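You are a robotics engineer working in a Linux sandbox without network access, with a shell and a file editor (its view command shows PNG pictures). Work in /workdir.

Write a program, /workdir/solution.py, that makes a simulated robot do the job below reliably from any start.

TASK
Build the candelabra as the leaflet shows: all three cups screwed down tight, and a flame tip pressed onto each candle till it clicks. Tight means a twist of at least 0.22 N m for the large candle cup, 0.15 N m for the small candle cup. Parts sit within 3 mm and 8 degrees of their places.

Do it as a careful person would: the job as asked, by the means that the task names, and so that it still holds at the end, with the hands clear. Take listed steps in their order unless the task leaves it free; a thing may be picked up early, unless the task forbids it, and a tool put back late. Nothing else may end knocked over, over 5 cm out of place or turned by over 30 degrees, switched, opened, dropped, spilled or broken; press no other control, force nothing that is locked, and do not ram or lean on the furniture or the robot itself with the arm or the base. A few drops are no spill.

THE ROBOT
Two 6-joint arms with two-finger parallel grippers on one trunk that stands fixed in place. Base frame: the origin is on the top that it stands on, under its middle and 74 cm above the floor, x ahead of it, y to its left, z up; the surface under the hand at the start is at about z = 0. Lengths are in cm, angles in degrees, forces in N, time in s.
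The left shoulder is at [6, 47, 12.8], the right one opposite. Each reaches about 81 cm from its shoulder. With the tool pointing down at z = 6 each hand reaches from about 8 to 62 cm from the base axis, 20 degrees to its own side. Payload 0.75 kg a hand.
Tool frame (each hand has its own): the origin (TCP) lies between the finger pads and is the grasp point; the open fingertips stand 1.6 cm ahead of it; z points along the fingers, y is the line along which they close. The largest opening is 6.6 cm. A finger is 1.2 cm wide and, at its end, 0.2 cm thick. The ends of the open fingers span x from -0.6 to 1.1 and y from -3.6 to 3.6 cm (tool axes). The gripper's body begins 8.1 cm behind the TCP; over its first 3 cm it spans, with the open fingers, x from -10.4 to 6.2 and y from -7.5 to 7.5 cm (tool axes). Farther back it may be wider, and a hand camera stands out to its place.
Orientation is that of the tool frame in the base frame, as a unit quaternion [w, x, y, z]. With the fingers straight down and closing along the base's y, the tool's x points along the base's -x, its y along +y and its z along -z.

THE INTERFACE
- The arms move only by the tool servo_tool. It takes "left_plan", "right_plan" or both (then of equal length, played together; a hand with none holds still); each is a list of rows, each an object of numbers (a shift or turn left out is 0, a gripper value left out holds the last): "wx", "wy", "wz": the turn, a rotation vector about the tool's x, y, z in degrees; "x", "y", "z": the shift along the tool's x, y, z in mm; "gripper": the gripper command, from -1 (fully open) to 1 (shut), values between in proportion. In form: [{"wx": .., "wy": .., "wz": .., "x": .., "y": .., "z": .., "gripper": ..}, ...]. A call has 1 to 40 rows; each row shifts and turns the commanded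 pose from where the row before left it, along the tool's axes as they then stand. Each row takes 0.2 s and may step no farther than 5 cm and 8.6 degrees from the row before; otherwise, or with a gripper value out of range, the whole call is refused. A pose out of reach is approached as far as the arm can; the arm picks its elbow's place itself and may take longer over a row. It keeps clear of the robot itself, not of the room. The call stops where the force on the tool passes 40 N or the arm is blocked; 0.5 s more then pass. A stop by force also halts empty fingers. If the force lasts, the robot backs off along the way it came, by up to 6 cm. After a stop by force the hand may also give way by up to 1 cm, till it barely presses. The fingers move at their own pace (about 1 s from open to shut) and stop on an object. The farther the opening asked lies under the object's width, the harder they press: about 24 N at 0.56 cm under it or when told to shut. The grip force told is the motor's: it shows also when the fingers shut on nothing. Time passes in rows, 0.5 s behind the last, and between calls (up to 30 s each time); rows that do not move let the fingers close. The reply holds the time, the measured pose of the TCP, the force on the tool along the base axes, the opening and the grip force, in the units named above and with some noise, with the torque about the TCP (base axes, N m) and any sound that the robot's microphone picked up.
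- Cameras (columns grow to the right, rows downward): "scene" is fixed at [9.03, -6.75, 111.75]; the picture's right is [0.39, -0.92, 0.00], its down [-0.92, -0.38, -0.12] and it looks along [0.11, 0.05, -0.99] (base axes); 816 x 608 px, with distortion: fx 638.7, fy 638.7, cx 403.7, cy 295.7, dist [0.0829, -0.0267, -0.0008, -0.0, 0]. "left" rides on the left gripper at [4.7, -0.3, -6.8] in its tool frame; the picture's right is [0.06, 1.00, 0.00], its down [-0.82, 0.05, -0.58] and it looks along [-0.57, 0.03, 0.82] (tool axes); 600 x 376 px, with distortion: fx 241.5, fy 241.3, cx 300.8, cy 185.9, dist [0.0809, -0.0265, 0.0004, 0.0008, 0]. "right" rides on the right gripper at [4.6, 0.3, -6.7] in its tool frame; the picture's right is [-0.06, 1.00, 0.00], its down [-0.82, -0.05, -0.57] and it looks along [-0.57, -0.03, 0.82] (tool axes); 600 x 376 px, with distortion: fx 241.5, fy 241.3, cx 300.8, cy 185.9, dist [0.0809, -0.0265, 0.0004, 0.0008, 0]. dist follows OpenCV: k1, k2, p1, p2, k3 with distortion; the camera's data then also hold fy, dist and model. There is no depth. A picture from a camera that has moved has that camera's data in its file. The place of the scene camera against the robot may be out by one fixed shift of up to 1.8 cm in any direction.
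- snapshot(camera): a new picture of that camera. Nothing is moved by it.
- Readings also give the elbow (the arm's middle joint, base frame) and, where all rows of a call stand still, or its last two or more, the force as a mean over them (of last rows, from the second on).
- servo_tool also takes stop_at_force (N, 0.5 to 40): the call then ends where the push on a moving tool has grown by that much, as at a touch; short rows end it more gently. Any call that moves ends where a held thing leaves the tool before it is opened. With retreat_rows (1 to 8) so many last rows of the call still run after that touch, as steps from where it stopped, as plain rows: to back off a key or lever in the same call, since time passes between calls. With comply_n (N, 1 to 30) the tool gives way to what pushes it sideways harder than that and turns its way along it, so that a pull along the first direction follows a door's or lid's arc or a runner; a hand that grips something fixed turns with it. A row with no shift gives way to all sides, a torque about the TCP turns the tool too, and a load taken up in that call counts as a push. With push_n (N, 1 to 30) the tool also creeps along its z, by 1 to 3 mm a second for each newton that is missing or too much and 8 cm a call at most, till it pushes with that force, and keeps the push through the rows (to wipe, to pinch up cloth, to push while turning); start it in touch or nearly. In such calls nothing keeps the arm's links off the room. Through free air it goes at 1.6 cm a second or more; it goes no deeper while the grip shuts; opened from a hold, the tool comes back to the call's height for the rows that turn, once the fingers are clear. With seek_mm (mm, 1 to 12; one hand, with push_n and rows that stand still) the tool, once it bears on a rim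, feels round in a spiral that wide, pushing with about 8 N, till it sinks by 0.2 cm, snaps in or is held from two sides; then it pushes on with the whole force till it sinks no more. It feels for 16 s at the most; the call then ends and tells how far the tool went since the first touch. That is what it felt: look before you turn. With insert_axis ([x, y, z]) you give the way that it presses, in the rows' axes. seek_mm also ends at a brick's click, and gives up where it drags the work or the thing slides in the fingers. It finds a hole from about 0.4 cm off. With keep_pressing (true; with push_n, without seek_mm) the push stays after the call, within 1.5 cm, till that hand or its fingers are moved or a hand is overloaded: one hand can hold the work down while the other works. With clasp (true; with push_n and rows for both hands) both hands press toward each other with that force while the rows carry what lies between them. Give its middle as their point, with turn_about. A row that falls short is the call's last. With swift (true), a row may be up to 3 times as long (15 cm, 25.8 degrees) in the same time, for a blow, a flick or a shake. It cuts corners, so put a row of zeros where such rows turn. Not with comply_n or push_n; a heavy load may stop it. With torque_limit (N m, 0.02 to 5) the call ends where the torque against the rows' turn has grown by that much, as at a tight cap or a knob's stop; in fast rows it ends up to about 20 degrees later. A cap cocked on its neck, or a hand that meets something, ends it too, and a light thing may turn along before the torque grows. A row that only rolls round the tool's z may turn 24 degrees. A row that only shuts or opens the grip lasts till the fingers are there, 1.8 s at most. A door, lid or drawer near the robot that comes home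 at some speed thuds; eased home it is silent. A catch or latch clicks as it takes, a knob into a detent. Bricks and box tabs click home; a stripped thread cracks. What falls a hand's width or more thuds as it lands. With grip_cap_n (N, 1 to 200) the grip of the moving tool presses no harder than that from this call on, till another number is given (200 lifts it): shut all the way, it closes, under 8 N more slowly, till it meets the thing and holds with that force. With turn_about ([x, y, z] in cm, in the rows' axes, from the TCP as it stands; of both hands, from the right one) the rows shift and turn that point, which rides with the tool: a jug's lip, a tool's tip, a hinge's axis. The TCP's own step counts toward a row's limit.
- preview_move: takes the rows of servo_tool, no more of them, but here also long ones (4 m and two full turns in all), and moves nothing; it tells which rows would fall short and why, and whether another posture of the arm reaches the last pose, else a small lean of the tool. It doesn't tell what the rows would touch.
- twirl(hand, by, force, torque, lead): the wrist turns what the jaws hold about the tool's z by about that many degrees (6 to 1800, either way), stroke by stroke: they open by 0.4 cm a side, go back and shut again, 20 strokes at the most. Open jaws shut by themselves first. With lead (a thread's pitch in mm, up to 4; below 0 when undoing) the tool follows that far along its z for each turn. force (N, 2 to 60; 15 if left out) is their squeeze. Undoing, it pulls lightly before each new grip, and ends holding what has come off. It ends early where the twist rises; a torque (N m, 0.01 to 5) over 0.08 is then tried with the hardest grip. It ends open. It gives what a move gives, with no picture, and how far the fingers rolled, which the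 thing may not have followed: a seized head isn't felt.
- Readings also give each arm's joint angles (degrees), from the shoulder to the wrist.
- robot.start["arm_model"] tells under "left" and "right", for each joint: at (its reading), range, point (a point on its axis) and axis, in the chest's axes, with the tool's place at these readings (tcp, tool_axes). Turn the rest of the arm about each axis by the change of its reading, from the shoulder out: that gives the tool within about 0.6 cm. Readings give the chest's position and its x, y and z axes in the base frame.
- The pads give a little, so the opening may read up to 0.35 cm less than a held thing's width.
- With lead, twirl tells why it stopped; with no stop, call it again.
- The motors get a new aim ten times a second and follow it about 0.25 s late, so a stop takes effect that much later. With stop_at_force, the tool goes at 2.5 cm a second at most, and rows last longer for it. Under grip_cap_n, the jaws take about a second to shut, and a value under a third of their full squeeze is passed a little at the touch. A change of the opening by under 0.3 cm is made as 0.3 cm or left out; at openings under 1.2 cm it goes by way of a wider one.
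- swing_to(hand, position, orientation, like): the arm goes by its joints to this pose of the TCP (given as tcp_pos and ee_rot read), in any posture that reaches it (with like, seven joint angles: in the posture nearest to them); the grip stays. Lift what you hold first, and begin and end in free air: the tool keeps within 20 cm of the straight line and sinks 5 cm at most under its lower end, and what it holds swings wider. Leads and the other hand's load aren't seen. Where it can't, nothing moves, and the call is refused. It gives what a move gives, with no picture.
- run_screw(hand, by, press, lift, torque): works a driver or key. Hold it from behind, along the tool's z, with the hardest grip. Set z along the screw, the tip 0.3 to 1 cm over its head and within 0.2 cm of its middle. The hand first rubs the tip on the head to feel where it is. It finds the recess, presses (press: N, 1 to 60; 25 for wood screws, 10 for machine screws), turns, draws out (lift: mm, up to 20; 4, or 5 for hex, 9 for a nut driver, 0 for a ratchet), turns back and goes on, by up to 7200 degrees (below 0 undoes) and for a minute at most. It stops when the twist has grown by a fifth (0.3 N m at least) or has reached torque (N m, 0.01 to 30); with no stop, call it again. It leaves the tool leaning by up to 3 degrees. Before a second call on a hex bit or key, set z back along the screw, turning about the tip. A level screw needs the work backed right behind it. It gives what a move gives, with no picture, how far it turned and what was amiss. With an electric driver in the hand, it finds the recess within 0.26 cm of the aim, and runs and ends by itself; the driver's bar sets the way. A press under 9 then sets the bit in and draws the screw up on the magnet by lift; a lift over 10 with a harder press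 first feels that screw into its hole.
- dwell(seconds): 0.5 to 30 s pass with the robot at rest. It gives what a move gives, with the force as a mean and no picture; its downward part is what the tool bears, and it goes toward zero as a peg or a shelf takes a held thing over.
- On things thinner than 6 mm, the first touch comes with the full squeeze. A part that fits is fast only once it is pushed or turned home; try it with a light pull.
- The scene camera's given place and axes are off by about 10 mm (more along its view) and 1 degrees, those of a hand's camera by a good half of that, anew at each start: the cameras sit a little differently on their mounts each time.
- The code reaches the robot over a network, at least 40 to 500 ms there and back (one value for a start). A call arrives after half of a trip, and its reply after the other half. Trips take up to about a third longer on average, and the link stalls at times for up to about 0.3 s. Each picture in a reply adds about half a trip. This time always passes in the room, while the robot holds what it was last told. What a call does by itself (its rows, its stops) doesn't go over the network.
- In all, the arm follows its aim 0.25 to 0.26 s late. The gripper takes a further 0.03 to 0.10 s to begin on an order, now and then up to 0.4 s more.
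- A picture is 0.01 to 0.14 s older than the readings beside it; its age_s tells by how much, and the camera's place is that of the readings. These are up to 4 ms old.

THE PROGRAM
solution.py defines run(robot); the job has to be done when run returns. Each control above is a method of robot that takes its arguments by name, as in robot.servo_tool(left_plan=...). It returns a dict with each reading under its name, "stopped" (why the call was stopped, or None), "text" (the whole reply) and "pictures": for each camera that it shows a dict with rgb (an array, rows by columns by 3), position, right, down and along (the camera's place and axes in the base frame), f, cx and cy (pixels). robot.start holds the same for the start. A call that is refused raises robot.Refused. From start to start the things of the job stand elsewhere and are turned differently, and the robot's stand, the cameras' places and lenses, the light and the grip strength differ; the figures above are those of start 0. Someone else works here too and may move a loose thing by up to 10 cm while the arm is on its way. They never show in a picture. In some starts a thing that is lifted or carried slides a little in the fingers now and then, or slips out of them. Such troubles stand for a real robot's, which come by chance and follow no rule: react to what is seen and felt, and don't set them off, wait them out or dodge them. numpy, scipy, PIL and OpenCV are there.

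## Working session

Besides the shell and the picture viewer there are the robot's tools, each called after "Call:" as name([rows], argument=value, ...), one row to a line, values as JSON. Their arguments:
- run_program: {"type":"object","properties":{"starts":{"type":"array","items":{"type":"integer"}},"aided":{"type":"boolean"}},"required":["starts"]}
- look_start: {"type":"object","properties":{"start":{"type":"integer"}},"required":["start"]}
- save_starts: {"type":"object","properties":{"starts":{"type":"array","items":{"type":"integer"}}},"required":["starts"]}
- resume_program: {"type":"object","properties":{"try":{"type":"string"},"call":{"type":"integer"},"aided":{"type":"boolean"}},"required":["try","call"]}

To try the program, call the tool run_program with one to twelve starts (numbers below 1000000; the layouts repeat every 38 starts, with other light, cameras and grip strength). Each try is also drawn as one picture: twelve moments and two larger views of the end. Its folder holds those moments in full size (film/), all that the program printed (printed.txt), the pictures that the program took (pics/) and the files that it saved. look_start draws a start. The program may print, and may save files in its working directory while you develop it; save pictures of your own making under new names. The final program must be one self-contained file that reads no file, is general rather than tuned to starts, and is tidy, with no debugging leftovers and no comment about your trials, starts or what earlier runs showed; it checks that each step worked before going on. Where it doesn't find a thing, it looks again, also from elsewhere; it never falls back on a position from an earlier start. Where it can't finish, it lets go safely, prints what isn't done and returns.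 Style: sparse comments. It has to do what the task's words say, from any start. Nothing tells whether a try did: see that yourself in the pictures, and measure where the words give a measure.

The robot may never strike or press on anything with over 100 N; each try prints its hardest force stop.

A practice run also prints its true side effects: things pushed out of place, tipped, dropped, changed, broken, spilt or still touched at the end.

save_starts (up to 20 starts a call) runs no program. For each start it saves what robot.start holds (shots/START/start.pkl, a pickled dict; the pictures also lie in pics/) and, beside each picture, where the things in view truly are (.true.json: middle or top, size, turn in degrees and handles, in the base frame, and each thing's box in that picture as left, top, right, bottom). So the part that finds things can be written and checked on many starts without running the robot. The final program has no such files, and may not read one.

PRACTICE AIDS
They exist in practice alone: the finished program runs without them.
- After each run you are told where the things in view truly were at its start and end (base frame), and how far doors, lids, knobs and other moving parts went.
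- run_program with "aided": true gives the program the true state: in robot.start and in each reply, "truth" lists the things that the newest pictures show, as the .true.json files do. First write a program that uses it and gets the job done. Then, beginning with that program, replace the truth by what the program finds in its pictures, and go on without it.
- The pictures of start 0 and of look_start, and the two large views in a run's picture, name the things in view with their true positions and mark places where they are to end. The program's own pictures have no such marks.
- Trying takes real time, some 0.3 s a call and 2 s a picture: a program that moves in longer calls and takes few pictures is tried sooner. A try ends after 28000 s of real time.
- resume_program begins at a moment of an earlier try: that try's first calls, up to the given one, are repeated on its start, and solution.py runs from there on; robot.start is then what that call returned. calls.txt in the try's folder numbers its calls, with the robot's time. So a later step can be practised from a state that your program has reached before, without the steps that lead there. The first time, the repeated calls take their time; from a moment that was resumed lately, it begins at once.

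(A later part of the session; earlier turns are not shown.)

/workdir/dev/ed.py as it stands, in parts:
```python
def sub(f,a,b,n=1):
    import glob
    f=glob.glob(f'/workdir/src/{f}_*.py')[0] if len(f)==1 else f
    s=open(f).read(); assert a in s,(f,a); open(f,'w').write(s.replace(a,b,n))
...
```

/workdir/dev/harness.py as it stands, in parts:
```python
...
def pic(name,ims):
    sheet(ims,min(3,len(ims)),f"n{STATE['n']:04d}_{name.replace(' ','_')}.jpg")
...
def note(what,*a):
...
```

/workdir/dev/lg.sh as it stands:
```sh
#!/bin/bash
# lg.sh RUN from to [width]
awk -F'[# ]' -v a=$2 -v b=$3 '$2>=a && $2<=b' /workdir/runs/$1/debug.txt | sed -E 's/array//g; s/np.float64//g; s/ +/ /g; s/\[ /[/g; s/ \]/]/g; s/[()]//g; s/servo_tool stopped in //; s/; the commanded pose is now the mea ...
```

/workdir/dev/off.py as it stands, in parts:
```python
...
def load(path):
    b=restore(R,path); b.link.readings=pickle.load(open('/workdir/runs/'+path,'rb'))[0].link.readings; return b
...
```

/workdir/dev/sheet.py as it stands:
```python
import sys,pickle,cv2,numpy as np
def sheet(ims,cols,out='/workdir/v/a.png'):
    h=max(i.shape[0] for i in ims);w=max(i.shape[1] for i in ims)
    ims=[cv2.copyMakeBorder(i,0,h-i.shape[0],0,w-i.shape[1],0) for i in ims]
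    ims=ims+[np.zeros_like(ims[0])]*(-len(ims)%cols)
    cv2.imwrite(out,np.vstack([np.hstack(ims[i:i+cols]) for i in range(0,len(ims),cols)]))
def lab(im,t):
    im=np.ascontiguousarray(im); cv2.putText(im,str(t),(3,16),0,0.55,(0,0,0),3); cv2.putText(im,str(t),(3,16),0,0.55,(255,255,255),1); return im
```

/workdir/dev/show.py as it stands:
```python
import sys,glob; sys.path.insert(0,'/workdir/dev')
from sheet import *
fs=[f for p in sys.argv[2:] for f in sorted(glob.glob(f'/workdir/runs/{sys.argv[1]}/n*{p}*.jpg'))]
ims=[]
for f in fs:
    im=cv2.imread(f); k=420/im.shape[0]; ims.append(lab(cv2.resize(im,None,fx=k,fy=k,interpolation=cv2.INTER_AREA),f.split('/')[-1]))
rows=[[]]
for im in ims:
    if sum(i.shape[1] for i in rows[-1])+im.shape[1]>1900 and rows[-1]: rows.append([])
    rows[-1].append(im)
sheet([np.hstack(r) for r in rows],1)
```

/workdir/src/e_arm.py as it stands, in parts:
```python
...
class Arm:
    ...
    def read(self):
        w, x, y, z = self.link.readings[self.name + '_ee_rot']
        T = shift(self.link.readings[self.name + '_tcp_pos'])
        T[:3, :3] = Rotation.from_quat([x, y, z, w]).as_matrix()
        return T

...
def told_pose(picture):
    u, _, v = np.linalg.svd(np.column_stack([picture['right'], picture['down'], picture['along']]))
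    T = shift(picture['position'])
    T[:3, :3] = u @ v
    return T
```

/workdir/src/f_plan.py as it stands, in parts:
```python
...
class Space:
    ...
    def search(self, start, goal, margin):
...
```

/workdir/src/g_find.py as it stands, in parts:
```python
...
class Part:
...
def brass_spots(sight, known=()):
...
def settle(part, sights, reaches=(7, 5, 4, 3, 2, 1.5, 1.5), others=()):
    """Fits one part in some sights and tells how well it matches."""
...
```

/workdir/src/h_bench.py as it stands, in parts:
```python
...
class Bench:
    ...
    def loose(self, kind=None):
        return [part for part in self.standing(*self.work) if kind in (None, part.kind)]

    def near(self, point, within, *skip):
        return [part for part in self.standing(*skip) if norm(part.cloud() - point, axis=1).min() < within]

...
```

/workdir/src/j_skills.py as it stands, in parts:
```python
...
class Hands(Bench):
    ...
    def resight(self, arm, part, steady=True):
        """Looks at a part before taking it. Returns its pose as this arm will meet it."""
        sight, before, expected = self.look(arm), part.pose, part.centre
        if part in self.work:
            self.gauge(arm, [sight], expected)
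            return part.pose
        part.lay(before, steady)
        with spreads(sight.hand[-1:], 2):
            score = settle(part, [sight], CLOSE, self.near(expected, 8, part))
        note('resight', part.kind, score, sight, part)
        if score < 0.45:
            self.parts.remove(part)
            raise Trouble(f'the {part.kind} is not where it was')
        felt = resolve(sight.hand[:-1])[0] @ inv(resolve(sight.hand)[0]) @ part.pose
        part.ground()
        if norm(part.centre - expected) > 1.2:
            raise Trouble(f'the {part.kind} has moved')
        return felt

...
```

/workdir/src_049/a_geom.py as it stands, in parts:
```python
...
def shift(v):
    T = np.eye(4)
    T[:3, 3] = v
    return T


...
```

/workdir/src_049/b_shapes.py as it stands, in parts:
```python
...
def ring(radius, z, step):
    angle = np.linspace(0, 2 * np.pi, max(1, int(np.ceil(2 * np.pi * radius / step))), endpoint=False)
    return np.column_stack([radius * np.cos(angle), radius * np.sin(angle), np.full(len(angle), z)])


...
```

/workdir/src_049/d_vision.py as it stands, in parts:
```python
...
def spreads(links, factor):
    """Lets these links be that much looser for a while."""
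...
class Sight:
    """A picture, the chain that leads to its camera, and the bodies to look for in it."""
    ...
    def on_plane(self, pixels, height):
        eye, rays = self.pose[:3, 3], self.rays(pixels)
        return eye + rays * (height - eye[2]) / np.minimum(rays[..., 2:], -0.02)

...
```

```bash
cd /workdir; dev/lg.sh 049_start107 770 800 240; dev/lg.sh 049_start113 866 890 240; python3 dev/show.py 049_start107 0777 0785 079*see && cp v/a.png v/b.png;  python3 dev/show.py 049_start113 0871 0879 088*see; python3 -c "
import cv2,numpy as np
a,b=cv2.imread('v/a.png'),cv2.imread('v/b.png'); w=max(a.shape[1],b.shape[1])
f=lambda i:np.pad(i,((0,0),(0,w-i.shape[1]),(0,0)))
cv2.imwrite('v/a.png',np.vstack([f(b),f(a)]))"
```

```text
#773 gauge f62 h90 lc56 v29 b0 uc59 a0 lp56 sp67 a63 foot [0.05 0.06 0.05 0.41 0.67 -0.17]
#773 CONFIRM small pan 0.67 [0.01 0. 0.03 0.35 0.02 -0.] [13.73 -11.63 15.88] [[13.6, -11.2, 15.8], -168.0, 1] [[21.8, -11.3, 9.9], -164.0, 0]
#774 CHECKPOINT 9 cpu 145.73 t 1423.9 17:40 MB 259
#774 PLAN small pan [38.97 -27.03 2.56] right True cost 1.44 tilt 15.0 fall 0.0 [30.04 -12.14 15.27] [35. 21. 100. -4. 70. 148.] [49. 19. 76. 18. 92. -126.]
#777 resight small pan 0.35 [38.71 -27.22 2.55] tilt 0.05 [[38.8, -26.3, 2.6], -92.0, 0]
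#777 TROUBLE the small pan is not where it was | resight < take < fetch < bring < fit < attempt
#783 gauge f79 h55 lc0 v64 b65 uc81 a78 lp0 sp47 a62 foot [-0.07 0.03 0.14 -0.55 -0.35 -0.66]
#783 review candle 0.5 [48.68 -33.76 3.36]
#783 FOUND ['small pan', [38.71, -27.35, 2.56], 0.0, [[38.8, -26.3, 2.6], -92.0, 0]] missing []
#783 PLAN small pan [38.71 -27.35 2.56] right True cost 1.55 tilt 15.0 fall 0.0 [29.91 -12.16 15.57] [35. 20. 101. -4. 69. 147.] [50. 18. 76. 17. 93. -124.]
#785 resight small pan 0.35 [38.67 -27.18 2.55] tilt 0.02 [[38.8, -26.3, 2.6], -92.0, 0]
#785 TROUBLE the small pan is not where it was | resight < take < fetch < bring < fit < attempt
#791 gauge f75 h55 lc0 v63 b67 uc72 a83 lp0 sp34 a68 foot [-0.04 0.06 0.15 -0.62 -0.27 0.28]
#791 FOUND ['small pan', [38.72, -27.32, 2.56], 0.0, [[38.8, -26.3, 2.6], -92.0, 0]] missing []
#791 PLAN small pan [38.72 -27.32 2.56] right True cost 1.53 tilt 15.0 fall 0.0 [29.91 -12.01 15.54] [28. 6. 122. 13. 35. -18.] [50. 19. 75. 17. 93. -125.]
#793 resight small pan 0.65 [38.67 -27.31 2.56] tilt 0.02 [[38.8, -26.3, 2.6], -92.0, 0]
#796 resight small pan 0.63 [38.67 -27.28 2.56] tilt 0.02 [[38.8, -26.3, 2.6], -92.0, 0]
#867 gauge f0 b0 lc67 v0 uc0 lp65 sp67 h0 a80 a0 foot [0.01 -0.13 0.1 -0.25 0.66 0.19]
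#867 CONFIRM small pan 0.67 [-0.01 0.02 0.16 -0.53 -0.08 -0.] [33.13 -12.34 15.93] [[33.1, -11.7, 15.8], 67.0, 1] [[25.1, -12.8, 9.9], 30.0, 0]
#868 CHECKPOINT 9 cpu 168.77 t 1543.8 17:42 MB 267
#868 PLAN small pan [37.83 -23.36 2.56] right True cost 1.53 tilt 15.0 fall 0.0 [16.97 -14.65 15.52] [32. 22. 97. 13. 69. -139.] [78. -8. 110. -10. 68. 57.]
#871 resight small pan 0.35 [37.57 -23.79 2.55] tilt 0.01 [[37.6, -23.1, 2.6], -92.0, 0]
#871 TROUBLE the small pan is not where it was | resight < take < fetch < bring < fit < attempt
#877 gauge f72 b58 lc64 v56 uc80 lp60 sp64 h53 a72 a56 foot [-0.08 0.14 0.06 -0.63 -0.22 -1.35]
#877 FOUND ['small pan', [37.6 , -23.83, 2.56], 0.0, [[37.6, -23.1, 2.6], -92.0, 0]] missing []
#877 PLAN small pan [37.6 -23.83 2.56] right True cost 1.47 tilt 15.0 fall 0.0 [17.1 -14.6 15.39] [33. 9. 118. 13. 38. -35.] [78. -8. 110. -11. 67. 57.]
#879 resight small pan 0.35 [37.54 -23.83 2.55] tilt 0.04 [[37.6, -23.1, 2.6], -92.0, 0]
#879 TROUBLE the small pan is not where it was | resight < take < fetch < bring < fit < attempt
#885 gauge f72 b69 lc70 v55 uc80 lp58 sp66 h53 a72 a62 foot [-0.05 0.03 0.08 -0.6 -0.16 -1.98]
#885 FOUND ['small pan', [37.53, -23.79, 2.56], 0.0, [[37.6, -23.1, 2.6], -92.0, 0]] missing []
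#885 PLAN small pan [37.53 -23.79 2.56] right True cost 1.47 tilt 15.0 fall 0.0 [17.01 -14.53 15.36] [33. 9. 118. 13. 38. -35.] [77. -10. 112. -8. 64. 40.]
#887 resight small pan 0.74 [37.47 -23.77 2.56] tilt 0.03 [[37.6, -23.1, 2.6], -92.0, 0]
#890 resight small pan 0.77 [37.46 -23.73 2.56] tilt 0.01 [[37.6, -23.1, 2.6], -92.0, 0]
```

View /workdir/v/a.png

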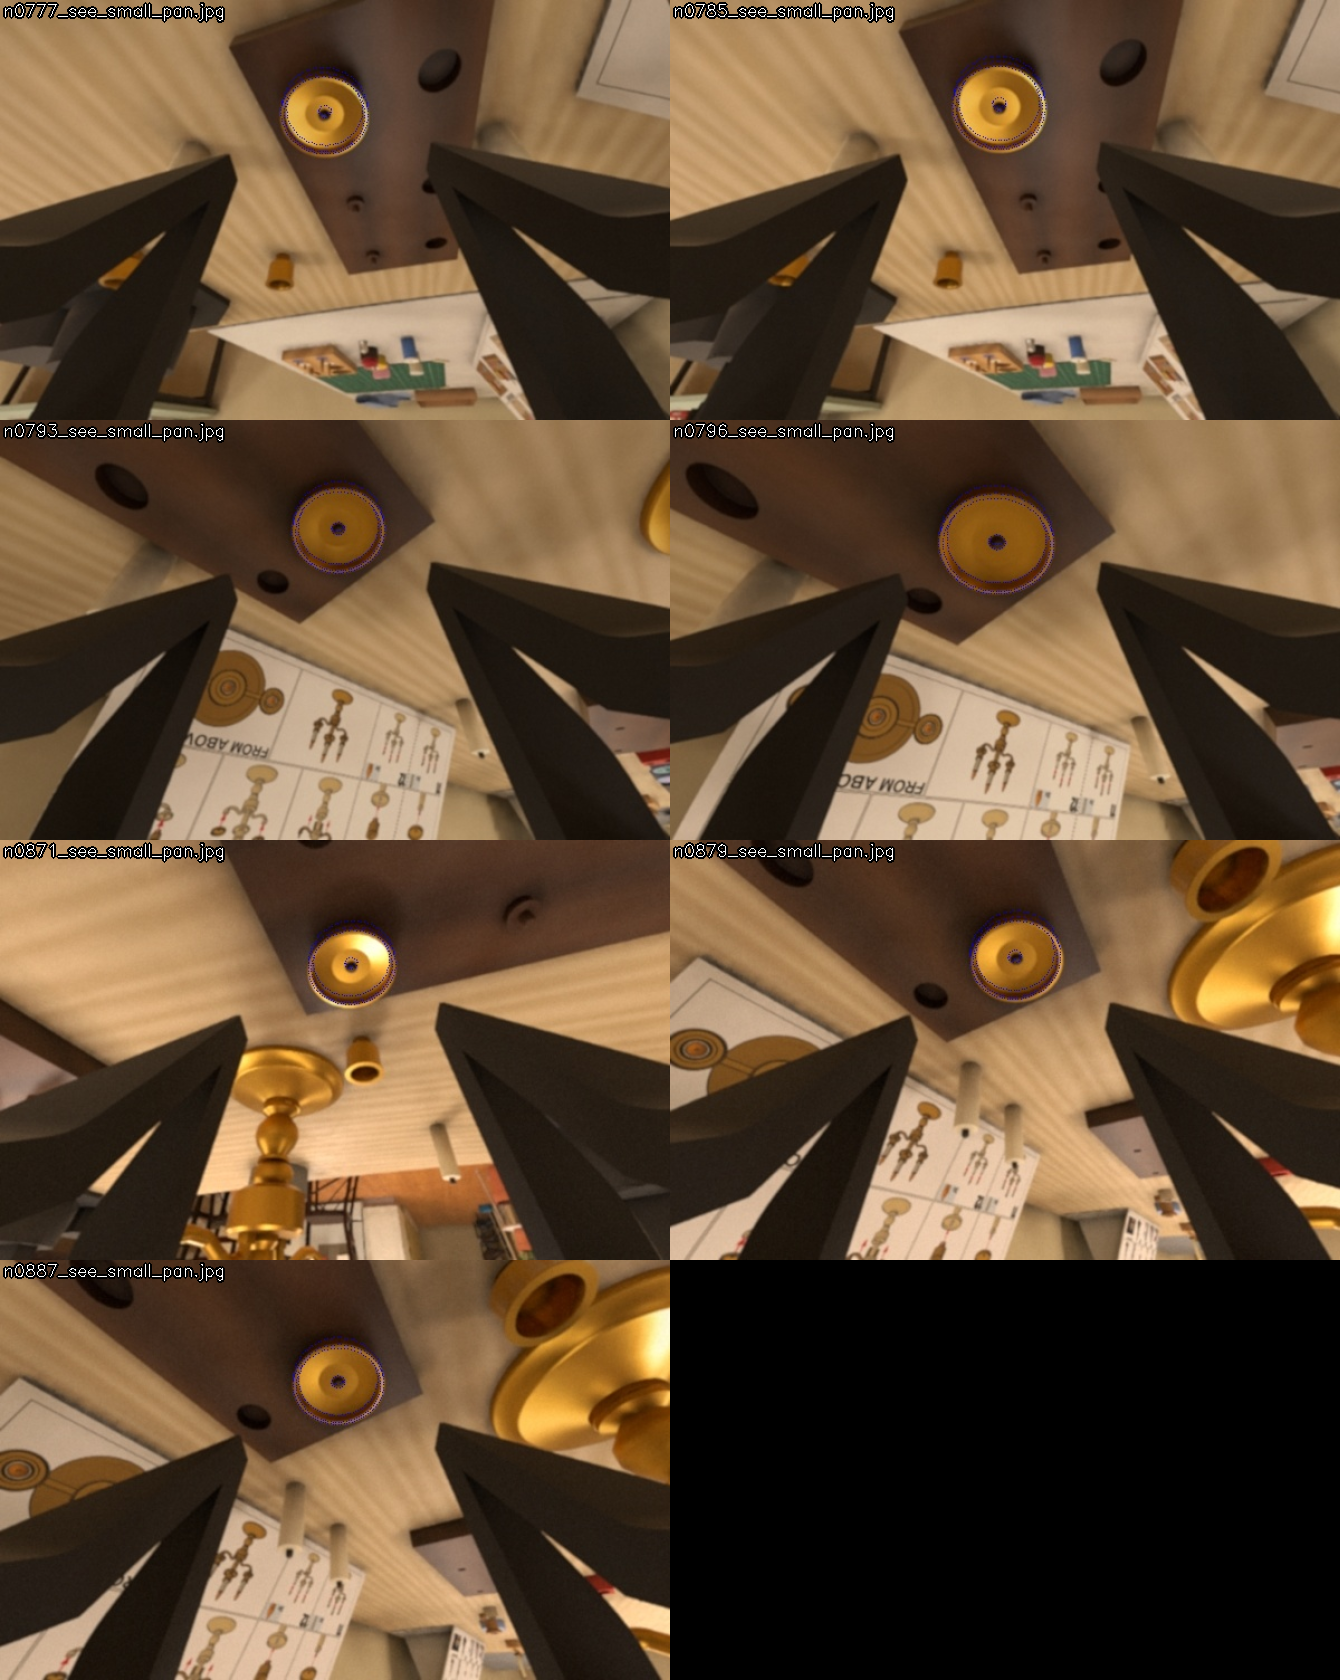

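```bash
cd /workdir; cat src/d_vision.py
```

```text
# ---------------------------------------------------------------- fitting shapes to pictures

FINE = 4


class Var:
    """An uncertain link in a chain of poses: its value, and the spread about where it began."""

    def __init__(self, T=np.eye(4), shift_spread=0.0, turn_spread=0.0):
        self.T = self.prior = T
        self.spread = np.r_[np.ones(3) * shift_spread, np.ones(3) * turn_spread]


@contextlib.contextmanager
def spreads(links, factor):
    """Lets these links be that much looser for a while."""
    before = [var.spread for var in links]
    for var in links:
        var.spread = var.spread * factor
    try:
        yield
    finally:
        for var, spread in zip(links, before):
            var.spread = spread


def resolve(chain):
    T, links = np.eye(4), []
    for link in chain:
        T = T @ (link.T if isinstance(link, Var) else link)
        if isinstance(link, Var) and link.spread.any():
            links.append((link, T))
    return T, links


class Body:
    """Shapes, each at its offset, at the end of a chain of poses. With a margin it only hides others.

    Its edges are not sought farther than reach pixels from where they are expected.
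    """

    def __init__(self, shapes, chain, margin=None, reach=99):
        self.shapes, self.chain, self.margin, self.reach = shapes, chain, margin, reach

    @property
    def pose(self):
        return resolve(self.chain)[0]


class Sight:
    """A picture, the chain that leads to its camera, and the bodies to look for in it."""

    def __init__(self, picture, chain, bodies=()):
        self.chain, self.bodies, self.rgb = chain, list(bodies), picture['rgb']
        self.focal = np.array([picture['f'], picture.get('fy', picture['f'])])
        self.centre = np.array([picture['cx'], picture['cy']])
        self.lens = np.array(picture.get('dist', np.zeros(5)), float)
        self.size = np.array(self.rgb.shape[1::-1])
        self.smooth = cv2.GaussianBlur(self.rgb.astype(np.float32), (0, 0), 0.6)

    @property
    def pose(self):
        return resolve(self.chain)[0]

    def project(self, points, camera=None):
        Q = apply(inv(self.pose if camera is None else camera), points)
        x, y = np.moveaxis(Q[..., :2] / np.maximum(Q[..., 2:], 1e-3), -1, 0)
        r2 = np.minimum(x * x + y * y, 2.6)
        k1, k2, p1, p2, k3 = self.lens
        k = 1 + r2 * (k1 + r2 * (k2 + r2 * k3))
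        return np.stack([x * k + 2 * p1 * x * y + p2 * (r2 + 2 * x * x),
                         y * k + p1 * (r2 + 2 * y * y) + 2 * p2 * x * y], -1) * self.focal + self.centre

    def rays(self, pixels):
        pixels = np.asarray(pixels, float)
        K = np.array([[self.focal[0], 0, self.centre[0]], [0, self.focal[1], self.centre[1]], Z])
        flat = cv2.undistortPointsIter(pixels.reshape(-1, 1, 2), K, self.lens, None, None, (3, 20, 1e-7))
        return unit(np.insert(flat.reshape(pixels.shape), 2, 1, -1)) @ self.pose[:3, :3].T

    def on_plane(self, pixels, height):
        eye, rays = self.pose[:3, 3], self.rays(pixels)
        return eye + rays * (height - eye[2]) / np.minimum(rays[..., 2:], -0.02)

    def inside(self, pixels, border=3):
        return ((pixels > border) & (pixels < self.size - 1 - border)).all(-1)

    def sees(self, points):
        camera = self.pose
        seen = self.inside(self.project(points, camera)) & (unit(points - camera[:3, 3]) @ camera[:3, 2] > 0.4)
        seen[seen] = ~self.hidden(points[seen], [body for body in self.bodies if body.margin is not None])
        return seen

    def showing(self, bodies):
        view = copy.copy(self)
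        view.bodies = self.bodies + list(bodies)
        return view

    def hidden(self, points, bodies):
        eye = self.pose[:3, 3]
        out = np.zeros(len(points), bool)
        for body in bodies:
            T = body.pose
            for shape, offset in body.shapes:
                back = inv(T @ offset)
                extra = () if body.margin is None or not isinstance(shape, Hull) else (body.margin,)
                out[~out] = shape.hides(apply(back, points[~out]), apply(back, eye), *extra)
        return out

    def outline(self, body, others=None, spacing=2.5):
        """The body's edges that can be seen, in its own frame, each followed by its tone."""
        T, camera = body.pose, self.pose
        rows = []
        for shape, offset in body.shapes:
            eye = apply(inv(T @ offset), camera[:3, 3])
            E = shape.edges(eye, spacing * norm(eye - shape.cloud.mean(0)) / self.focal[0])
            rows.append(np.column_stack([apply(offset, E[:, :3]), E[:, 3:6] @ offset[:3, :3].T,
                                         E[:, 6:9] @ offset[:3, :3].T, E[:, 9], np.tile(shape.tone, (len(E), 1))]))
        E = np.vstack(rows)
        P = apply(T, E[:, :3])
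        keep = self.inside(self.project(P, camera)) & ((P - camera[:3, 3]) @ camera[:3, 2] > 1)
        keep[keep] = ~self.hidden(P[keep], self.bodies if others is None else [body, *others])
        return E[keep]

    def trace(self, T, E):
        """Places, pixels, outward normals in the picture, and pixels gained per cm, of edges at pose T."""
        P = apply(T, E[:, :3])
        pixels = self.project(P[:, None] + np.vstack([np.zeros(3), np.eye(3) * 0.01]))
        slope = (pixels[:, 1:] - pixels[:, :1]) * 100
        tangent, outward = (np.einsum('ni,nij->nj', E[:, k:k + 3] @ T[:3, :3].T, slope) for k in (3, 6))
        normal = unit(tangent[:, ::-1] * [1, -1])
        normal *= np.where((normal * outward).sum(1) < 0, -1, 1)[:, None]
        return P, pixels[:, 0], normal, np.einsum('nij,nj->ni', slope, normal)

    def scan(self, body, moves, count):
        """Those shifts of a body, out of a grid of them, at which most of its edges meet edges in the picture."""
        P, _, normal, _ = self.trace(body.pose, self.outline(body, spacing=4))
        pixels = self.project(P + moves.reshape(-1, 1, 3))
        contrast = norm(sample(self.smooth, pixels + normal) - sample(self.smooth, pixels - normal), axis=2)
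        support = np.minimum(contrast, 20).mean(1).reshape(moves.shape[:-1])
        peaks = support == ndimage.maximum_filter(support, 5)
        return moves[peaks][np.argsort(-support[peaks])[:count]]

    def measure(self, pixels, normal, reach, tones):
        """Offset to the nearest clear edge along each normal, and how far to trust it.

        A wide search takes only edges with the right tone on their inner side.
        """
        t = np.arange(-reach - 1, reach + 1.01, 0.5)
        colour = sample(self.smooth, pixels[:, None] + normal[:, None] * t[:, None], cv2.INTER_CUBIC)
        step, t = norm((colour[:, 2:] - colour[:, :-2]) * [0.7, 0.8, 1.3], axis=2), t[1:-1]
        if reach > FINE:
            level = np.einsum('ntc,nc->nt', np.log(colour.clip(0) + 8), tones)
            step = np.where(tones.any(1, keepdims=True), (level[:, :-2] - level[:, 2:]).clip(0), step / 2)
        peak = np.zeros_like(step)
        peak[:, 1:-1] = (step[:, 1:-1] >= step[:, 2:]) & (step[:, 1:-1] > step[:, :-2])
        i = np.arange(len(step))
        j = (peak * np.minimum(step, 30) * np.exp(-(t / reach) ** 2)).argmax(1).clip(1, len(t) - 2)
        a, b, c = step[i, j - 1], step[i, j], step[i, j + 1]
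        offset = t[j] + 0.25 * (a - c) / np.minimum(a - 2 * b + c, -1e-6) * peak[i, j]
        return offset, ((b - 3) / 10).clip(0, 1) * peak[i, j]


def sample(image, pixels, mode=cv2.INTER_LINEAR):
    pixels = pixels.astype(np.float32)
    return cv2.remap(image, pixels[..., 0], pixels[..., 1], mode, borderMode=cv2.BORDER_REPLICATE)


class Fit:
    """Moves every free link until the bodies' edges lie on the edges in the sights."""

    def __init__(self, sights, reaches=(6, 4, 3, 2, 1.5, 1.5)):
        self.pairs = [(s, b) for s in sights for b in s.bodies if b.margin is None]
        self.columns = {}
        for sight, body in self.pairs:
            for var, _ in resolve(sight.chain)[1] + resolve(body.chain)[1]:
                self.columns.setdefault(var, 6 * len(self.columns))
        self.size = 6 * len(self.columns)
        spread = np.concatenate([var.spread for var in self.columns])
        self.stiffness = np.maximum(spread, 1e-5) ** -2.0
        for k, reach in enumerate(reaches):
            if k % 3 == 0:
                self.edges = [s.outline(b) for s, b in self.pairs]
            self.improve(reach)

    def lever(self, chain, points, gains):
        J = np.zeros((len(points), self.size))
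        for var, T in resolve(chain)[1]:
            k = self.columns.get(var)
            if k is not None:
                J[:, k:k + 3] += gains @ T[:3, :3]
                J[:, k + 3:k + 6] += np.radians(np.cross(points - T[:3, 3], gains) @ T[:3, :3])
        return J

    def improve(self, widest):
        blocks = []
        for (sight, body), E in zip(self.pairs, self.edges):
            if len(E):
                P, pixels, normal, gains = sight.trace(body.pose, E)
                reach = min(widest, body.reach)
                offset, trust = sight.measure(pixels, normal, reach, E[:, 10:])
                worth = np.maximum(E[:, 9], 0.4 * (reach <= FINE))
                J = self.lever(body.chain, P, gains) - self.lever(sight.chain, P, gains)
                used = np.flatnonzero(J.any(0))
                blocks.append((sight, body, J[:, used], used, offset, trust * worth, worth))
        pull = -np.concatenate([twist(inv(var.prior) @ var.T) for var in self.columns]) * self.stiffness
        step = np.zeros(self.size)
        for k in range(4):
            H, g = np.diag(self.stiffness), pull.copy()
            for _, body, J, used, offset, trust, _ in blocks:
                reach = min(widest, body.reach)
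                weight = trust / (1 + ((offset - J @ step[used]) / (0.3 * reach)) ** 2) ** (1 if k else 0.5)
                weight = weight / (0.6 * reach) ** 2
                H[np.ix_(used, used)] += J.T @ (J * weight[:, None])
                g[used] += J.T @ (weight * offset)
            step = np.linalg.solve(H, g)
        for var, k in self.columns.items():
            var.T = var.T @ motion(step[k:k + 6])
        self.information = H
        self.hits = [(s, b, (trust * (abs(offset - J @ step[used]) < 0.7)).sum(), most.sum())
                     for s, b, J, used, offset, trust, most in blocks]

    def score(self, *bodies):
        """The share of the expected edges that were found."""
        rows = [(h, n) for _, body, h, n in self.hits if body in bodies or not bodies]
        return sum(h for h, _ in rows) / (sum(n for _, n in rows) + 5)

    def doubt(self, chain, other, point):
        """Standard deviations along x, y and z of a point on one chain against another chain."""
        P = np.tile(point, (3, 1))
        J = self.lever(chain, P, np.eye(3)) - self.lever(other, P, np.eye(3))
        return np.sqrt(np.diag(J @ np.linalg.solve(self.information, J.T)))
```

```bash
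cd /workdir; ls runs/049_start107/pics | sed -n '1,3p;120,123p'; ls runs/049_start107/pics | wc -l; dev/lg.sh 049_start107 1275 1300 250; dev/lg.sh 049_start122 805 830 250
```

```text
000_left.json
000_left.png
000_right.json
1326_right.png
1329_right.json
1329_right.png
132_left.json
404
#1279 hold candle [0.83 0.81 0.81 0.08 0.07 0.78 0.78] open 1.86 [-0.23 -0.03 -0.1 0.46 -0.57 0.22]
#1282 hold candle [0.93 0.92 0.91 0.92 0.92 0.89 0.87] open 1.86 [-0. -0.01 -0.01 0.29 -0.14 0.14]
#1290 hold candle [0.92 0.9 0.9 0.15 0.08 0.88 0.84] open 1.86 [-0. 0. 0.01 -0. 0. -0.]
#1290 gauge f75 h62 lc69 v22 b0 c62 uc58 sc56 a33 lp64 sp69 sc29 a76 sp21 foot [-0.21 -0.18 0.11 0.18 -0.12 -0.17] held [0.91, 0.9] [-0. 0. -0.01 0. -0.1 -0.] doubt [0.8 1.38 0.47]
#1290 TROUBLE the candelabra is not where it was | gauge < sight_seat < thread < bring < fit < attempt
#1290 PLAN candle [48.48 -33.78 3.36] right aside cost 1.44 tilt 25.72 fall 0.0 [30.01 0.01 0.] [48. 15. 66. 33. 100. 89.] [53. 46. 56. 30. 85. 68.]
#1293 hold candle [0.9 0.9 0.88 0.89 0.08 0.85 0.83] open 1.86 [-0.02 0. -0.01 -0.08 -0.41 -0.04]
#808 reached -0.12 [0.1 , 0.02, 0.12], [0.28, -0.16, 0.03]
#815 hold small pan [0.55 0.93 0.9 0.58 0.31 0.55 0.54] open 4.41 [0.08 0.01 -0.38 0.15 0.29 0.1]
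#819 TRAVEL False [-83.9 29.2 48.5 24.6 108.2 -56.6] [-84. 51.57 48.6 29.65 115.07 -52.16]
#821 TRAVEL False [-84.9 30.7 46.1 29. 114.6 -54.9] [-82.99 49.05 56.96 29.11 109.44 -54.13]
#822 TRAVEL False [-84.9 30.7 46.3 29. 114.4 -54.9] [-82.99 49.05 56.96 29.11 109.44 -54.13]
#822 TROUBLE the left arm does not follow its way | go < brace < thread < bring < fit < attempt
#823 TRAVEL False [-83.5 18. 21.9 34.1 113.7 -55.2] [-83.41 13.16 28.49 33.17 110.66 -57.52]
#824 PLAN small pan [36.63 -19.11 2.56] right aside cost 1.67 tilt 34.71 fall 1.0 [41.99 2. 0.] [60. 33. 53. 17. 65. 148.] [57. 38. 82. -17. 26. -155.]
#827 hold small pan [0.94 0.93 0.47 0.91 0.53 0.44 0.44] open 4.41 [-0.12 0. 0.14 0.05 -0.83 0.03]
```

```bash
cd /workdir; sed -n '816,824p' runs/049_start122/calls.txt | cut -c1-250;  dev/lg.sh 049_start122 790 800 250; dev/lg.sh 049_start122 830 900 200 | grep -E "braced|PLAN|TRAVEL"; ls runs/049_start107/pics | grep -E "^(77[5-9]|78[3-6])_"; python3 dev/show.py 049_start107 1290_gauge
```

```text
816 1156.2 s servo_tool
817 1158.7 s servo_tool
818 1166.2 s servo_tool
819 1168.7 s servo_tool
820 1170.6 s servo_tool
821 1172.1 s servo_tool
822 1173.0 s servo_tool
823 1176.0 s servo_tool
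824 1179.8 s servo_tool
#794 gauge f87 b61 lp67 lc0 sp64 uc69 a72 h78 v57 a82 foot [0.05 -0.05 0.16 -0.3 0.31 -0.26]
#794 CONFIRM small pan 0.64 [-0.04 -0.02 -0.05 0.07 -0.81 0.] [14.93 8.95 15.97] [[15.0, 9.1, 15.8], -101.0, 1] [[23.2, 9.1, 9.9], 106.0, 0]
#795 CHECKPOINT 9 cpu 133.81 t 1127.8 17:35 MB 259
#795 PLAN small pan [36.81 -19.25 2.56] right True cost 2.74 tilt 35.0 fall 0.0 [31.41 9.21 15.34] [26. 22. 105. 38. 62. 66.] [60. 33. 60. 19. 58. 145.]
#798 resight small pan 0.77 [36.61 -19.16 2.55] tilt 0.06 [[36.6, -19.0, 2.6], -72.0, 0]
#849 PLAN small pan [42.29 2.1 0.53] left True cost 1.56 tilt 15.0 fall 0.0 [31.17 9.2 15.33] [-51. 42. 68. -1. 55. 8.] [-51. 21. 73. -12. 89. 96.]
#879 braced right 3.86 [67. 27. 105. 69. 20. 47.] tilt 45.0 err [-0.03 -0.31 -0.45] [-1.97 0.41 0.18] [-0.1, -5.3, 8.6] [[23.2, 9.1, 9.9], 106.0, 0]
784_right.json
784_right.png
```

View /workdir/v/a.png

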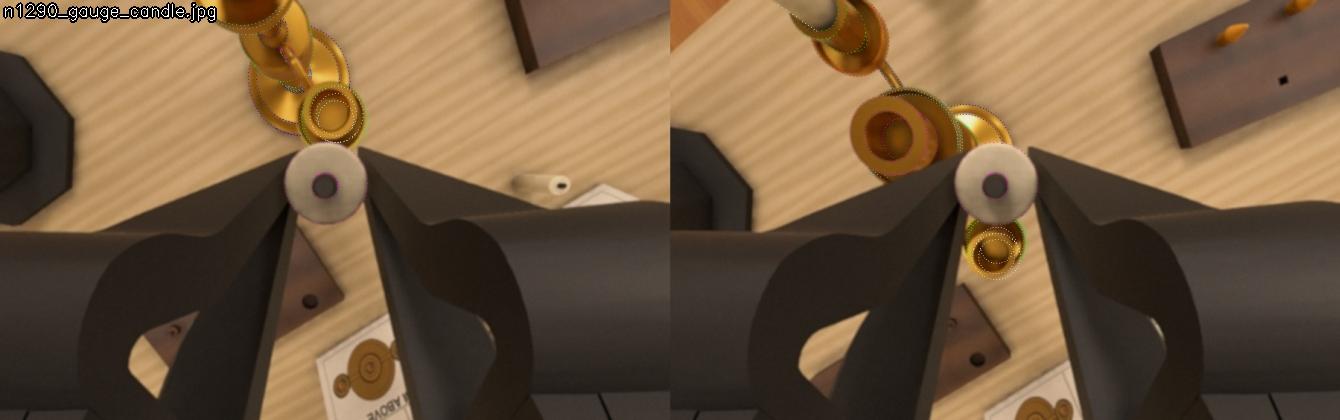

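```bash
cd /workdir; python3 - <<'E'
import re,glob,numpy as np
for d in sorted(glob.glob('runs/0[34][0-9]_*')):
    try: L=open(d+'/debug.txt').read().replace('array','').replace('np.float64','').replace('(','').replace(')','').split('\n')
    except: continue
    last=None; out=[]; ck='-'
    for l in L:
        m=re.search(r'CHECKPOINT (\w+)',l)
        if m: ck=m[1]
        m=re.search(r'\[\[([-\d.]+), ([-\d.]+), 9.9\], ([-\d.]+), \d+\]$',re.sub(r'\s+',' ',l))
        if m and ck not in('-','survey'):
            p=np.array([float(m[1]),float(m[2])])
            if last is not None and np.linalg.norm(p-last)>1.5: out.append(f'{l.split()[0]} after ck {ck}: {last} -> {p}')
            last=p
        m=re.search(r'TROUBLE (the .* (is not where it was|has moved))',l)
        if m: out.append(f'{l.split()[0]} ck {ck} {m[1][4:]}')
    if out: print(d[5:],*out[:6],sep=' | ')
E
```

```text
033_start14 | #287 ck 2 hub is not where it was
039_start14 | #869 ck 7 arm is not where it was | #877 ck 7 arm is not where it was | #885 ck 7 arm is not where it was | #893 ck 7 arm is not where it was
042_start61 | #246 ck 2 hub is not where it was | #741 ck 6 arm is not where it was
042_start72 | #90 ck 0 vase is not where it was | #418 ck 4 large pan is not where it was
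044_start79 | #1062 ck d0 hub is not where it was | #2166 ck d0 hub is not where it was | #2178 ck d0 hub is not where it was | #2188 ck d0 hub is not where it was | #2198 ck d0 hub is not where it was | #2664 ck d0 hub is not where it was
044_start82 | #379 ck d0 candle is not where it was | #396 ck d0 candle is not where it was | #767 ck d0 candle is not where it was | #1897 ck d5 large cup is not where it was
044_start83 | #64 ck survey candle is not where it was | #84 ck survey candle is not where it was | #108 ck survey candle is not where it was | #131 ck survey candle is not where it was | #155 ck survey candle is not where it was | #184 ck survey candle is not where it was
044_start84 | #60 ck 0 candle is not where it was
044_start85 | #654 ck survey candle is not where it was | #1263 ck survey candle is not where it was | #1872 ck survey candle is not where it was | #2480 ck survey candle is not where it was | #3092 ck survey candle is not where it was | #3697 ck survey candle is not where it was
044_start88 | #52 ck survey candle is not where it was | #131 ck survey foot is not where it was | #373 ck d0 upper column is not where it was | #453 ck d0 upper column is not where it was
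044_start91 | #692 ck d2 small pan is not where it was | #943 ck d2 small pan is not where it was
046_start100 | #1131 ck 11 candelabra is not where it was | #1139 ck 11 candelabra is not where it was | #1147 ck 11 candelabra is not where it was | #1159 ck 11 candelabra is not where it was | #1173 ck 11 candelabra is not where it was | #1184 ck 11 candelabra is not where it was
046_start102 | #464 ck 4 large pan is not where it was | #478 ck 4 large pan is not where it was | #522 ck 4 large pan is not where it was
046_start104 | #547 ck 5 large cup is not where it was
046_start105 | #52 ck survey foot is not where it was | #364 ck 4 large pan is not where it was | #1317 ck 7 arm is not where it was
046_start106 | #937 ck 9 small pan is not where it was | #950 ck 9 small pan is not where it was
046_start93 | #406 ck 4 large pan is not where it was | #419 ck 4 large pan is not where it was | #432 ck 4 large pan is not where it was
046_start95 | #767 ck 8 small pan is not where it was | #777 ck 8 small pan is not where it was
049_start107 | #777 ck 9 small pan is not where it was | #785 ck 9 small pan is not where it was | #1290 ck 13 candelabra is not where it was
049_start113 | #871 ck 9 small pan is not where it was | #879 ck 9 small pan is not where it was
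049_start123 | #1516 after ck 11: [ 23.4 -10.4] -> [ 24.6 -13.4]
049_start153 | #83 ck survey foot has moved
```

```bash
cd /workdir; dev/lg.sh 049_start123 1400 1570 230 | grep -vE " hold |  c " | cut -c1-210 | head -70
```

```text
#1401 STOP row 37 right hand: the torque grew by the amount asked
#1402 f 68.7 0.15 0.27 [134.0, 0, 100.0, 0, 177.0, 0]
#1403 f 70.1 0.33 0.27 [133.0, 0, 100.0, 0, 177.0, 0]
#1404 f 72.1 0.32 0.27 [131.0, 0, 100.0, 0, 177.0, 0]
#1405 f 74.1 0.37 0.27 [130.0, 0, 100.0, 0, 177.0, 0]
#1406 f 76.1 0.35 0.27 [128.0, 0, 100.0, 0, 177.0, 0]
#1407 f 78.1 0.42 0.27 [127.0, 0, 100.0, 0, 177.0, 0]
#1408 f 80.1 0.41 0.27 [126.0, 0, 100.0, 0, 177.0, 0]
#1409 f 82.0 0.38 0.27 [125.0, 0, 100.0, 0, 177.0, 0]
#1410 f 84.2 0.42 0.27 [123.0, 1, 100.0, 0, 177.0, 0]
#1411 f 86.2 0.46 0.27 [122.0, 0, 100.0, 0, 177.0, 0]
#1425 gauge f82 b64 h44 lc74 lp51 v59 a59 sp61 uc67 a78 sc63 sp0 foot [0.22 -0.15 0.05 -0.4 -0.37 -0.48]
#1428 gauge f72 b0 h70 lc0 lp82 v11 a77 sp62 uc64 a0 sc45 sp0 foot [0.08 -0.03 0.07 -0.25 -0.1 -0.52]
#1428 gauge f72 b0 h69 lc0 lp82 v11 a68 sp76 uc65 a0 sc70 sp0 foot [-0. -0. 0.07 -0.27 -0.08 0.31]
#1428 CONFIRM small cup 0.7 [0.01 -0.02 -0.02 0.03 -0.18 -0.] [14.83 -9.61 17.42] [[15.3, -9.8, 17.4], 126.0, 1] [[23.4, -10.3, 9.9], 100.0, 0]
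#1429 CHECKPOINT 11 cpu 167.52 t 2240.1 17:56 MB 258
#1429 PLAN small cup [25.62 -40.21 1.7] right True cost 1.09 tilt 0.0 fall 0.0 [31.07 -10.75 15.83] [22. -14. 146. -5. 46. -79.] [57. 17. 75. -5. 86. -100.]
#1432 resight small cup 0.77 [25.62 -40.15 1.7] tilt 0.01 [[26.1, -40.3, 1.7], 144.0, 0]
#1436 resight small cup 0.74 [25.62 -40.15 1.7] tilt 0.01 [[26.1, -40.3, 1.7], 144.0, 0]
#1443 reached -0.16 [-0.05, 0.07, 0.16], [0.11, 0.07, 0.45]
#1459 braced left 3.45 [-62. 31. 98. -64. 28. -1.] tilt 45.0 err [-0.21 0.32 -0.23] [1.5 0.12 -0.04] [-1.1, 5.2, 12.5] [[23.4, -10.3, 9.9], 100.0, 0]
#1469 gauge f65 b0 h40 lc25 lp54 v18 a0 sp42 uc29 a57 sc44 sp51 foot [-0.24 0.07 -0.28 0.08 -0.44 0.3] held [0.75, 0.74] [0.01 0. -0.01 0. 0.06 -0.] doubt [0.71 1.2 0.32]
#1485 entered 0.26 [[31.5, -10.9, 17.7], -160.0, 2] [[23.4, -10.4, 9.9], 100.0, 0]
#1486 REPLY None {'time': 2337.9, 'the right tool went since the first touch': [0.06, 0.36, -0.21], 'stops so far': '9, the hardest at 40 N'}
#1486 entered 0.48 [[31.6, -10.5, 17.6], -161.0, 2] [[23.4, -10.4, 9.9], 100.0, 0]
#1487 stroke 252.0 [0.11]
#1494 regrip [1.17 -1.19 -0.9] [0.1 -0.48 -0.91]
#1495 TROUBLE the fingers missed the small cup | regrip < screw < fit < attempt
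#1512 gauge f68 sc10 b55 h49 lc79 lp76 v55 a26 sp30 uc57 a13 sc10 sp11 foot [0.02 0.17 0.04 -0.4 -0.01 -0.12]
#1512 FOUND [] missing []
#1514 gauge f75 sc34 b65 h59 lc63 lp69 v68 a71 sp62 uc55 a71 sc68 sp64 foot [-0.14 -0.1 0.13 -0.4 0.57 1.37]
#1516 gauge f0 sc74 b0 h0 lc0 lp0 v0 a0 sp0 uc0 a68 sc0 sp77 foot [-0.15 0.17 0.11 -0.08 0.09 -0.08]
#1516 CONFIRM small cup 0.74 [-0.01 0.02 0.28 -0.06 0.34 -0.] [28.09 -6.16 17.72] [[28.5, -6.3, 17.7], -91.0, 1] [[24.6, -13.4, 9.9], 163.0, 0]
#1519 gauge f0 sc67 b0 h0 lc0 lp0 v0 a0 sp0 uc0 a79 sc0 sp84 foot [0.05 -0.01 0.15 -0.04 0.04 0.38]
#1519 CONFIRM small cup 0.67 [-0. 0.03 0.25 0.29 0.26 0.] [28.07 -6.11 17.76] [[28.5, -6.3, 17.7], -91.0, 1] [[24.6, -13.4, 9.9], 163.0, 0]
#1522 gauge f85 sc60 b0 h56 lc60 lp69 v64 a0 sp61 uc52 a53 sc69 sp70 foot [-0.02 -0.1 0.08 0.06 -0.38 0.17]
#1526 gauge f76 sc60 b0 h62 lc65 lp68 v37 a0 sp0 uc64 a45 sc67 sp32 foot [0.03 -0.05 0.07 -0.12 -0.33 0.86]
#1533 reached 0.03 [0.01, -0.03, -0.03], [-0.04, 0.11, 0.01]
#1534 slow route 9.06
#1542 braced left 4.28 [-83. 36. 88. 55. 24. 16.] tilt 45.0 err [0.17 0.47 -0.28] [1.56 0.6 0.39] [-1.1, 2.5, 13.0] [[24.6, -13.4, 9.9], 163.0, 0]
#1543 stroke 294.2 [0.12]
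#1549 regrip [-0.52 -0.29 -0.78] [-0.36 0.15 0.21]
#1551 stroke 592.0 [0.12, 0.14]
#1557 regrip [0.53 0.39 -1.24] [0.13 -0.05 -0.39]
#1559 stroke 891.1 [0.12, 0.14, 0.1]
#1566 regrip [0.34 0.08 2.39] [0.28 -0.15 -0.24]
#1568 STOP row 20 right hand: the torque grew by the amount asked
#1569 f 73.3 0.21 0.27 [-120.0, 1, 164.0, 0, -119.0, 0]
#1570 f 75.1 0.31 0.27 [-122.0, 1, 164.0, 0, -119.0, 0]
```

```bash
cd /workdir; cat src/a_geom.py | sed -n 1,96p | grep -E "^def |^import|^from|\"\"\"" ; python3 - <<'E'
import sys; sys.path.insert(0,'dev')
from ed import *
sub('j','''        part.lay(before, steady)
        with spreads(sight.hand[-1:], 2):
            score = settle(part, [sight], CLOSE, self.near(expected, 8, part))
        note('resight', part.kind, score, sight, part)
''','''        slack, others = sight.hand[-1], self.near(expected, 8, part)

        def fitted(pose, reaches):
            part.lay(pose, steady)
            slack.T = slack.prior
            with spreads([slack], 2):
                return settle(part, [sight], reaches, others), part.chain, slack.T

        fits = [fitted(before, CLOSE)]
        if fits[0][0] < 0.6:
            rough = part.pose
            fits += [fitted(shift(nudge) @ rough, CLOSE[5:]) for nudge in ring(0.25, 0, 0.2)]
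        score, part.chain, slack.T = max(fits, key=first)
        note('resight', part.kind, score, sight, part)
''')
E
cat > /tmp/t.py <<'E'
import sys; sys.path.insert(0,'/workdir/dev')
from off import *
import core,json
from PIL import Image
core.note=lambda *a:None
for run,n in (('049_start107',784),('049_start107',776),('049_start113',870),('049_start113',878)):
    f=f'/workdir/runs/{run}/pics/{n}_right'
    if not os.path.exists(f+'.json'): print('no',f); continue
    b=load(run+'/ck_9.pkl'); arm=b.arms[1]; pic=json.load(open(f+'.json')); pic['rgb']=np.array(Image.open(f+'.png').convert('RGB'))
    T=told_pose(pic); print(list(pic)); 
    s=Sight(pic,[T]); s.arm=arm; sp=max([x for x in brass_spots(s) if x.area>8 and x.area<25],key=lambda x:x.worth); c=s.on_plane(sp.middle,2.7)
    out=[]
    for v in ring(.4,0,.35):
        part=b.loose('small pan')[0]; part.lay(shift(c*[1,1,0]+v+2.03*Z))
        def look(a):
            s=Sight(pic,[T,Var(np.eye(4),.08,.15)]); s.hand=s.chain; s.arm=arm; return s
        b.look=look; sc=[]
        core.note=lambda w,k,score,*a:sc.append(score)
        s=look(0); p2=Part('small pan',part.pose); p2.lay(part.pose); one=settle(p2,[s],CLOSE)
        try: b.resight(arm,part)
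        except Trouble: b.parts.append(part)
        out.append((round(float(one),2),round(float(sc[0]),2)))
    print(run,n,out)
E
python3 /tmp/t.py
```

```text
"""Builds the candelabra. Lengths are in cm, angles in degrees, poses are 4x4 matrices."""
import collections
import contextlib
import copy
import functools
import itertools
import math
import cv2
import numpy as np
from numpy.linalg import norm
from scipy import ndimage, optimize
from scipy.spatial import ConvexHull, cKDTree
from scipy.spatial.transform import Rotation
def first(row):
def unit(v):
def wrap(angle):
def bearing(v):
def between(a, b):
def shift(v):
def turn(v):
def motion(v):
def twist(T):
def inv(T):
def apply(T, points):
def placed(T, position):
def aligned(T, axis):
    """T turned about its origin by the least angle that lays its z along axis."""
def blend(A, B, t):
def pointing(heading, tilt=0, roll=0):
    """Tool orientation: fingers down, then tilted toward the heading, then rolled."""
def corners(*spans):
def along(a, b, step):
['position', 'right', 'down', 'along', 'f', 'cx', 'cy', 'fy', 'dist', 'model', 'age_s', 'rgb']Traceback (most recent call last):
  File "/tmp/t.py", line 11, in <module>
    s=Sight(pic,[T]); s.arm=arm; sp=max([x for x in brass_spots(s) if x.area>8 and x.area<25],key=lambda x:x.worth); c=s.on_plane(sp.middle,2.7)
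                                    ~~~^^^^^^^^^^^^^^^^^^^^^^^^^^^^^^^^^^^^^^^^^^^^^^^^^^^^^^^^^^^^^^^^^^^^^^^^^^^^
ValueError: max() iterable argument is empty
```

```bash
cd /workdir; ls runs/049_start107/pics | grep -E "^7[78]._" | tr '\n' ' '; ls runs/049_start113/pics | grep -E "^8[78]._"| tr '\n' ' '; sed -n '776,778p;784,786p' runs/049_start107/calls.txt; python3 -c "
from PIL import Image; print(Image.open('runs/049_start107/pics/784_right.png').size)"; cat runs/049_start107/pics/784_right.json | tr -d '\n ' | cut -c1-400
```

```text
770_right.json 770_right.png 784_right.json 784_right.png 879_right.json 879_right.png 776 1432.4 s servo_tool
777 1432.9 s snapshot
778 1439.9 s servo_tool
784 1461.2 s servo_tool
785 1461.7 s snapshot
786 1468.7 s servo_tool
(600, 376)
{"position":[36.38,-49.82,13.41],"right":[-0.9015,0.4313,0.0353],"down":[0.2783,0.5154,0.8104],"along":[0.3314,0.7405,-0.5847],"f":241.5,"cx":300.8,"cy":185.9,"fy":241.3,"dist":[0.0809,-0.0265,0.0004,0.0008,0],"model":"radial","age_s":0.049}
```

```bash
cd /workdir; python3 - <<'E'
import json,glob,numpy as np
for run,p in(('049_start107',(38.7,-27,2.6)),('049_start113',(37.6,-23.5,2.6))):
    for f in sorted(glob.glob(f'runs/{run}/pics/*_right.json'),key=lambda f:int(f.split('/')[-1].split('_')[0])):
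        j=json.load(open(f)); r=np.array(p)-j['position']
        if np.linalg.norm(r)<17 and r@j['along']/np.linalg.norm(r)>.85: print(f,j['position'])
E
```

```text
runs/049_start107/pics/411_right.json [30.71, -33.81, 15.5]
runs/049_start107/pics/835_right.json [41.26, -18.89, 16.28]
runs/049_start107/pics/844_right.json [40.86, -19.26, 15.64]
runs/049_start107/pics/852_right.json [32.59, -31.9, 15.53]
runs/049_start107/pics/855_right.json [33.07, -30.88, 12.61]
runs/049_start107/pics/869_right.json [33.76, -30.96, 13.68]
runs/049_start113/pics/465_right.json [30.6, -32.57, 12.46]
runs/049_start113/pics/480_right.json [31.4, -32.59, 13.41]
runs/049_start113/pics/931_right.json [45.49, -24.58, 16.13]
runs/049_start113/pics/940_right.json [33.7, -29.82, 15.69]
runs/049_start113/pics/948_right.json [33.28, -29.83, 15.55]
runs/049_start113/pics/951_right.json [33.75, -28.94, 12.53]
runs/049_start113/pics/965_right.json [34.11, -28.17, 13.58]
```

```bash
cd /workdir; sed -i "s/(('049_start107',784),('049_start107',776),('049_start113',870),('049_start113',878))/(('049_start107',835),('049_start107',844),('049_start107',852),('049_start113',931),('049_start113',940))/; s/print(list(pic)); //" /tmp/t.py; python3 /tmp/t.py
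```

```text
049_start107 835 [(0.54, 0.55), (0.53, 0.55), (0.54, 0.55), (0.53, 0.54), (0.54, 0.55), (0.54, 0.54), (0.55, 0.54), (0.55, 0.55)]
049_start107 844 [(0.54, 0.55), (0.53, 0.54), (0.54, 0.54), (0.53, 0.55), (0.54, 0.55), (0.53, 0.54), (0.53, 0.55), (0.53, 0.55)]
049_start107 852 [(0.4, 0.35), (0.41, 0.35), (0.39, 0.36), (0.4, 0.37), (0.39, 0.38), (0.4, 0.37), (0.41, 0.37), (0.42, 0.38)]
049_start113 931 [(0.45, 0.52), (0.43, 0.53), (0.45, 0.52), (0.44, 0.52), (0.44, 0.53), (0.46, 0.52), (0.45, 0.53), (0.45, 0.53)]
049_start113 940 [(0.43, 0.46), (0.42, 0.46), (0.43, 0.46), (0.43, 0.47), (0.43, 0.46), (0.42, 0.46), (0.43, 0.46), (0.43, 0.46)]
```

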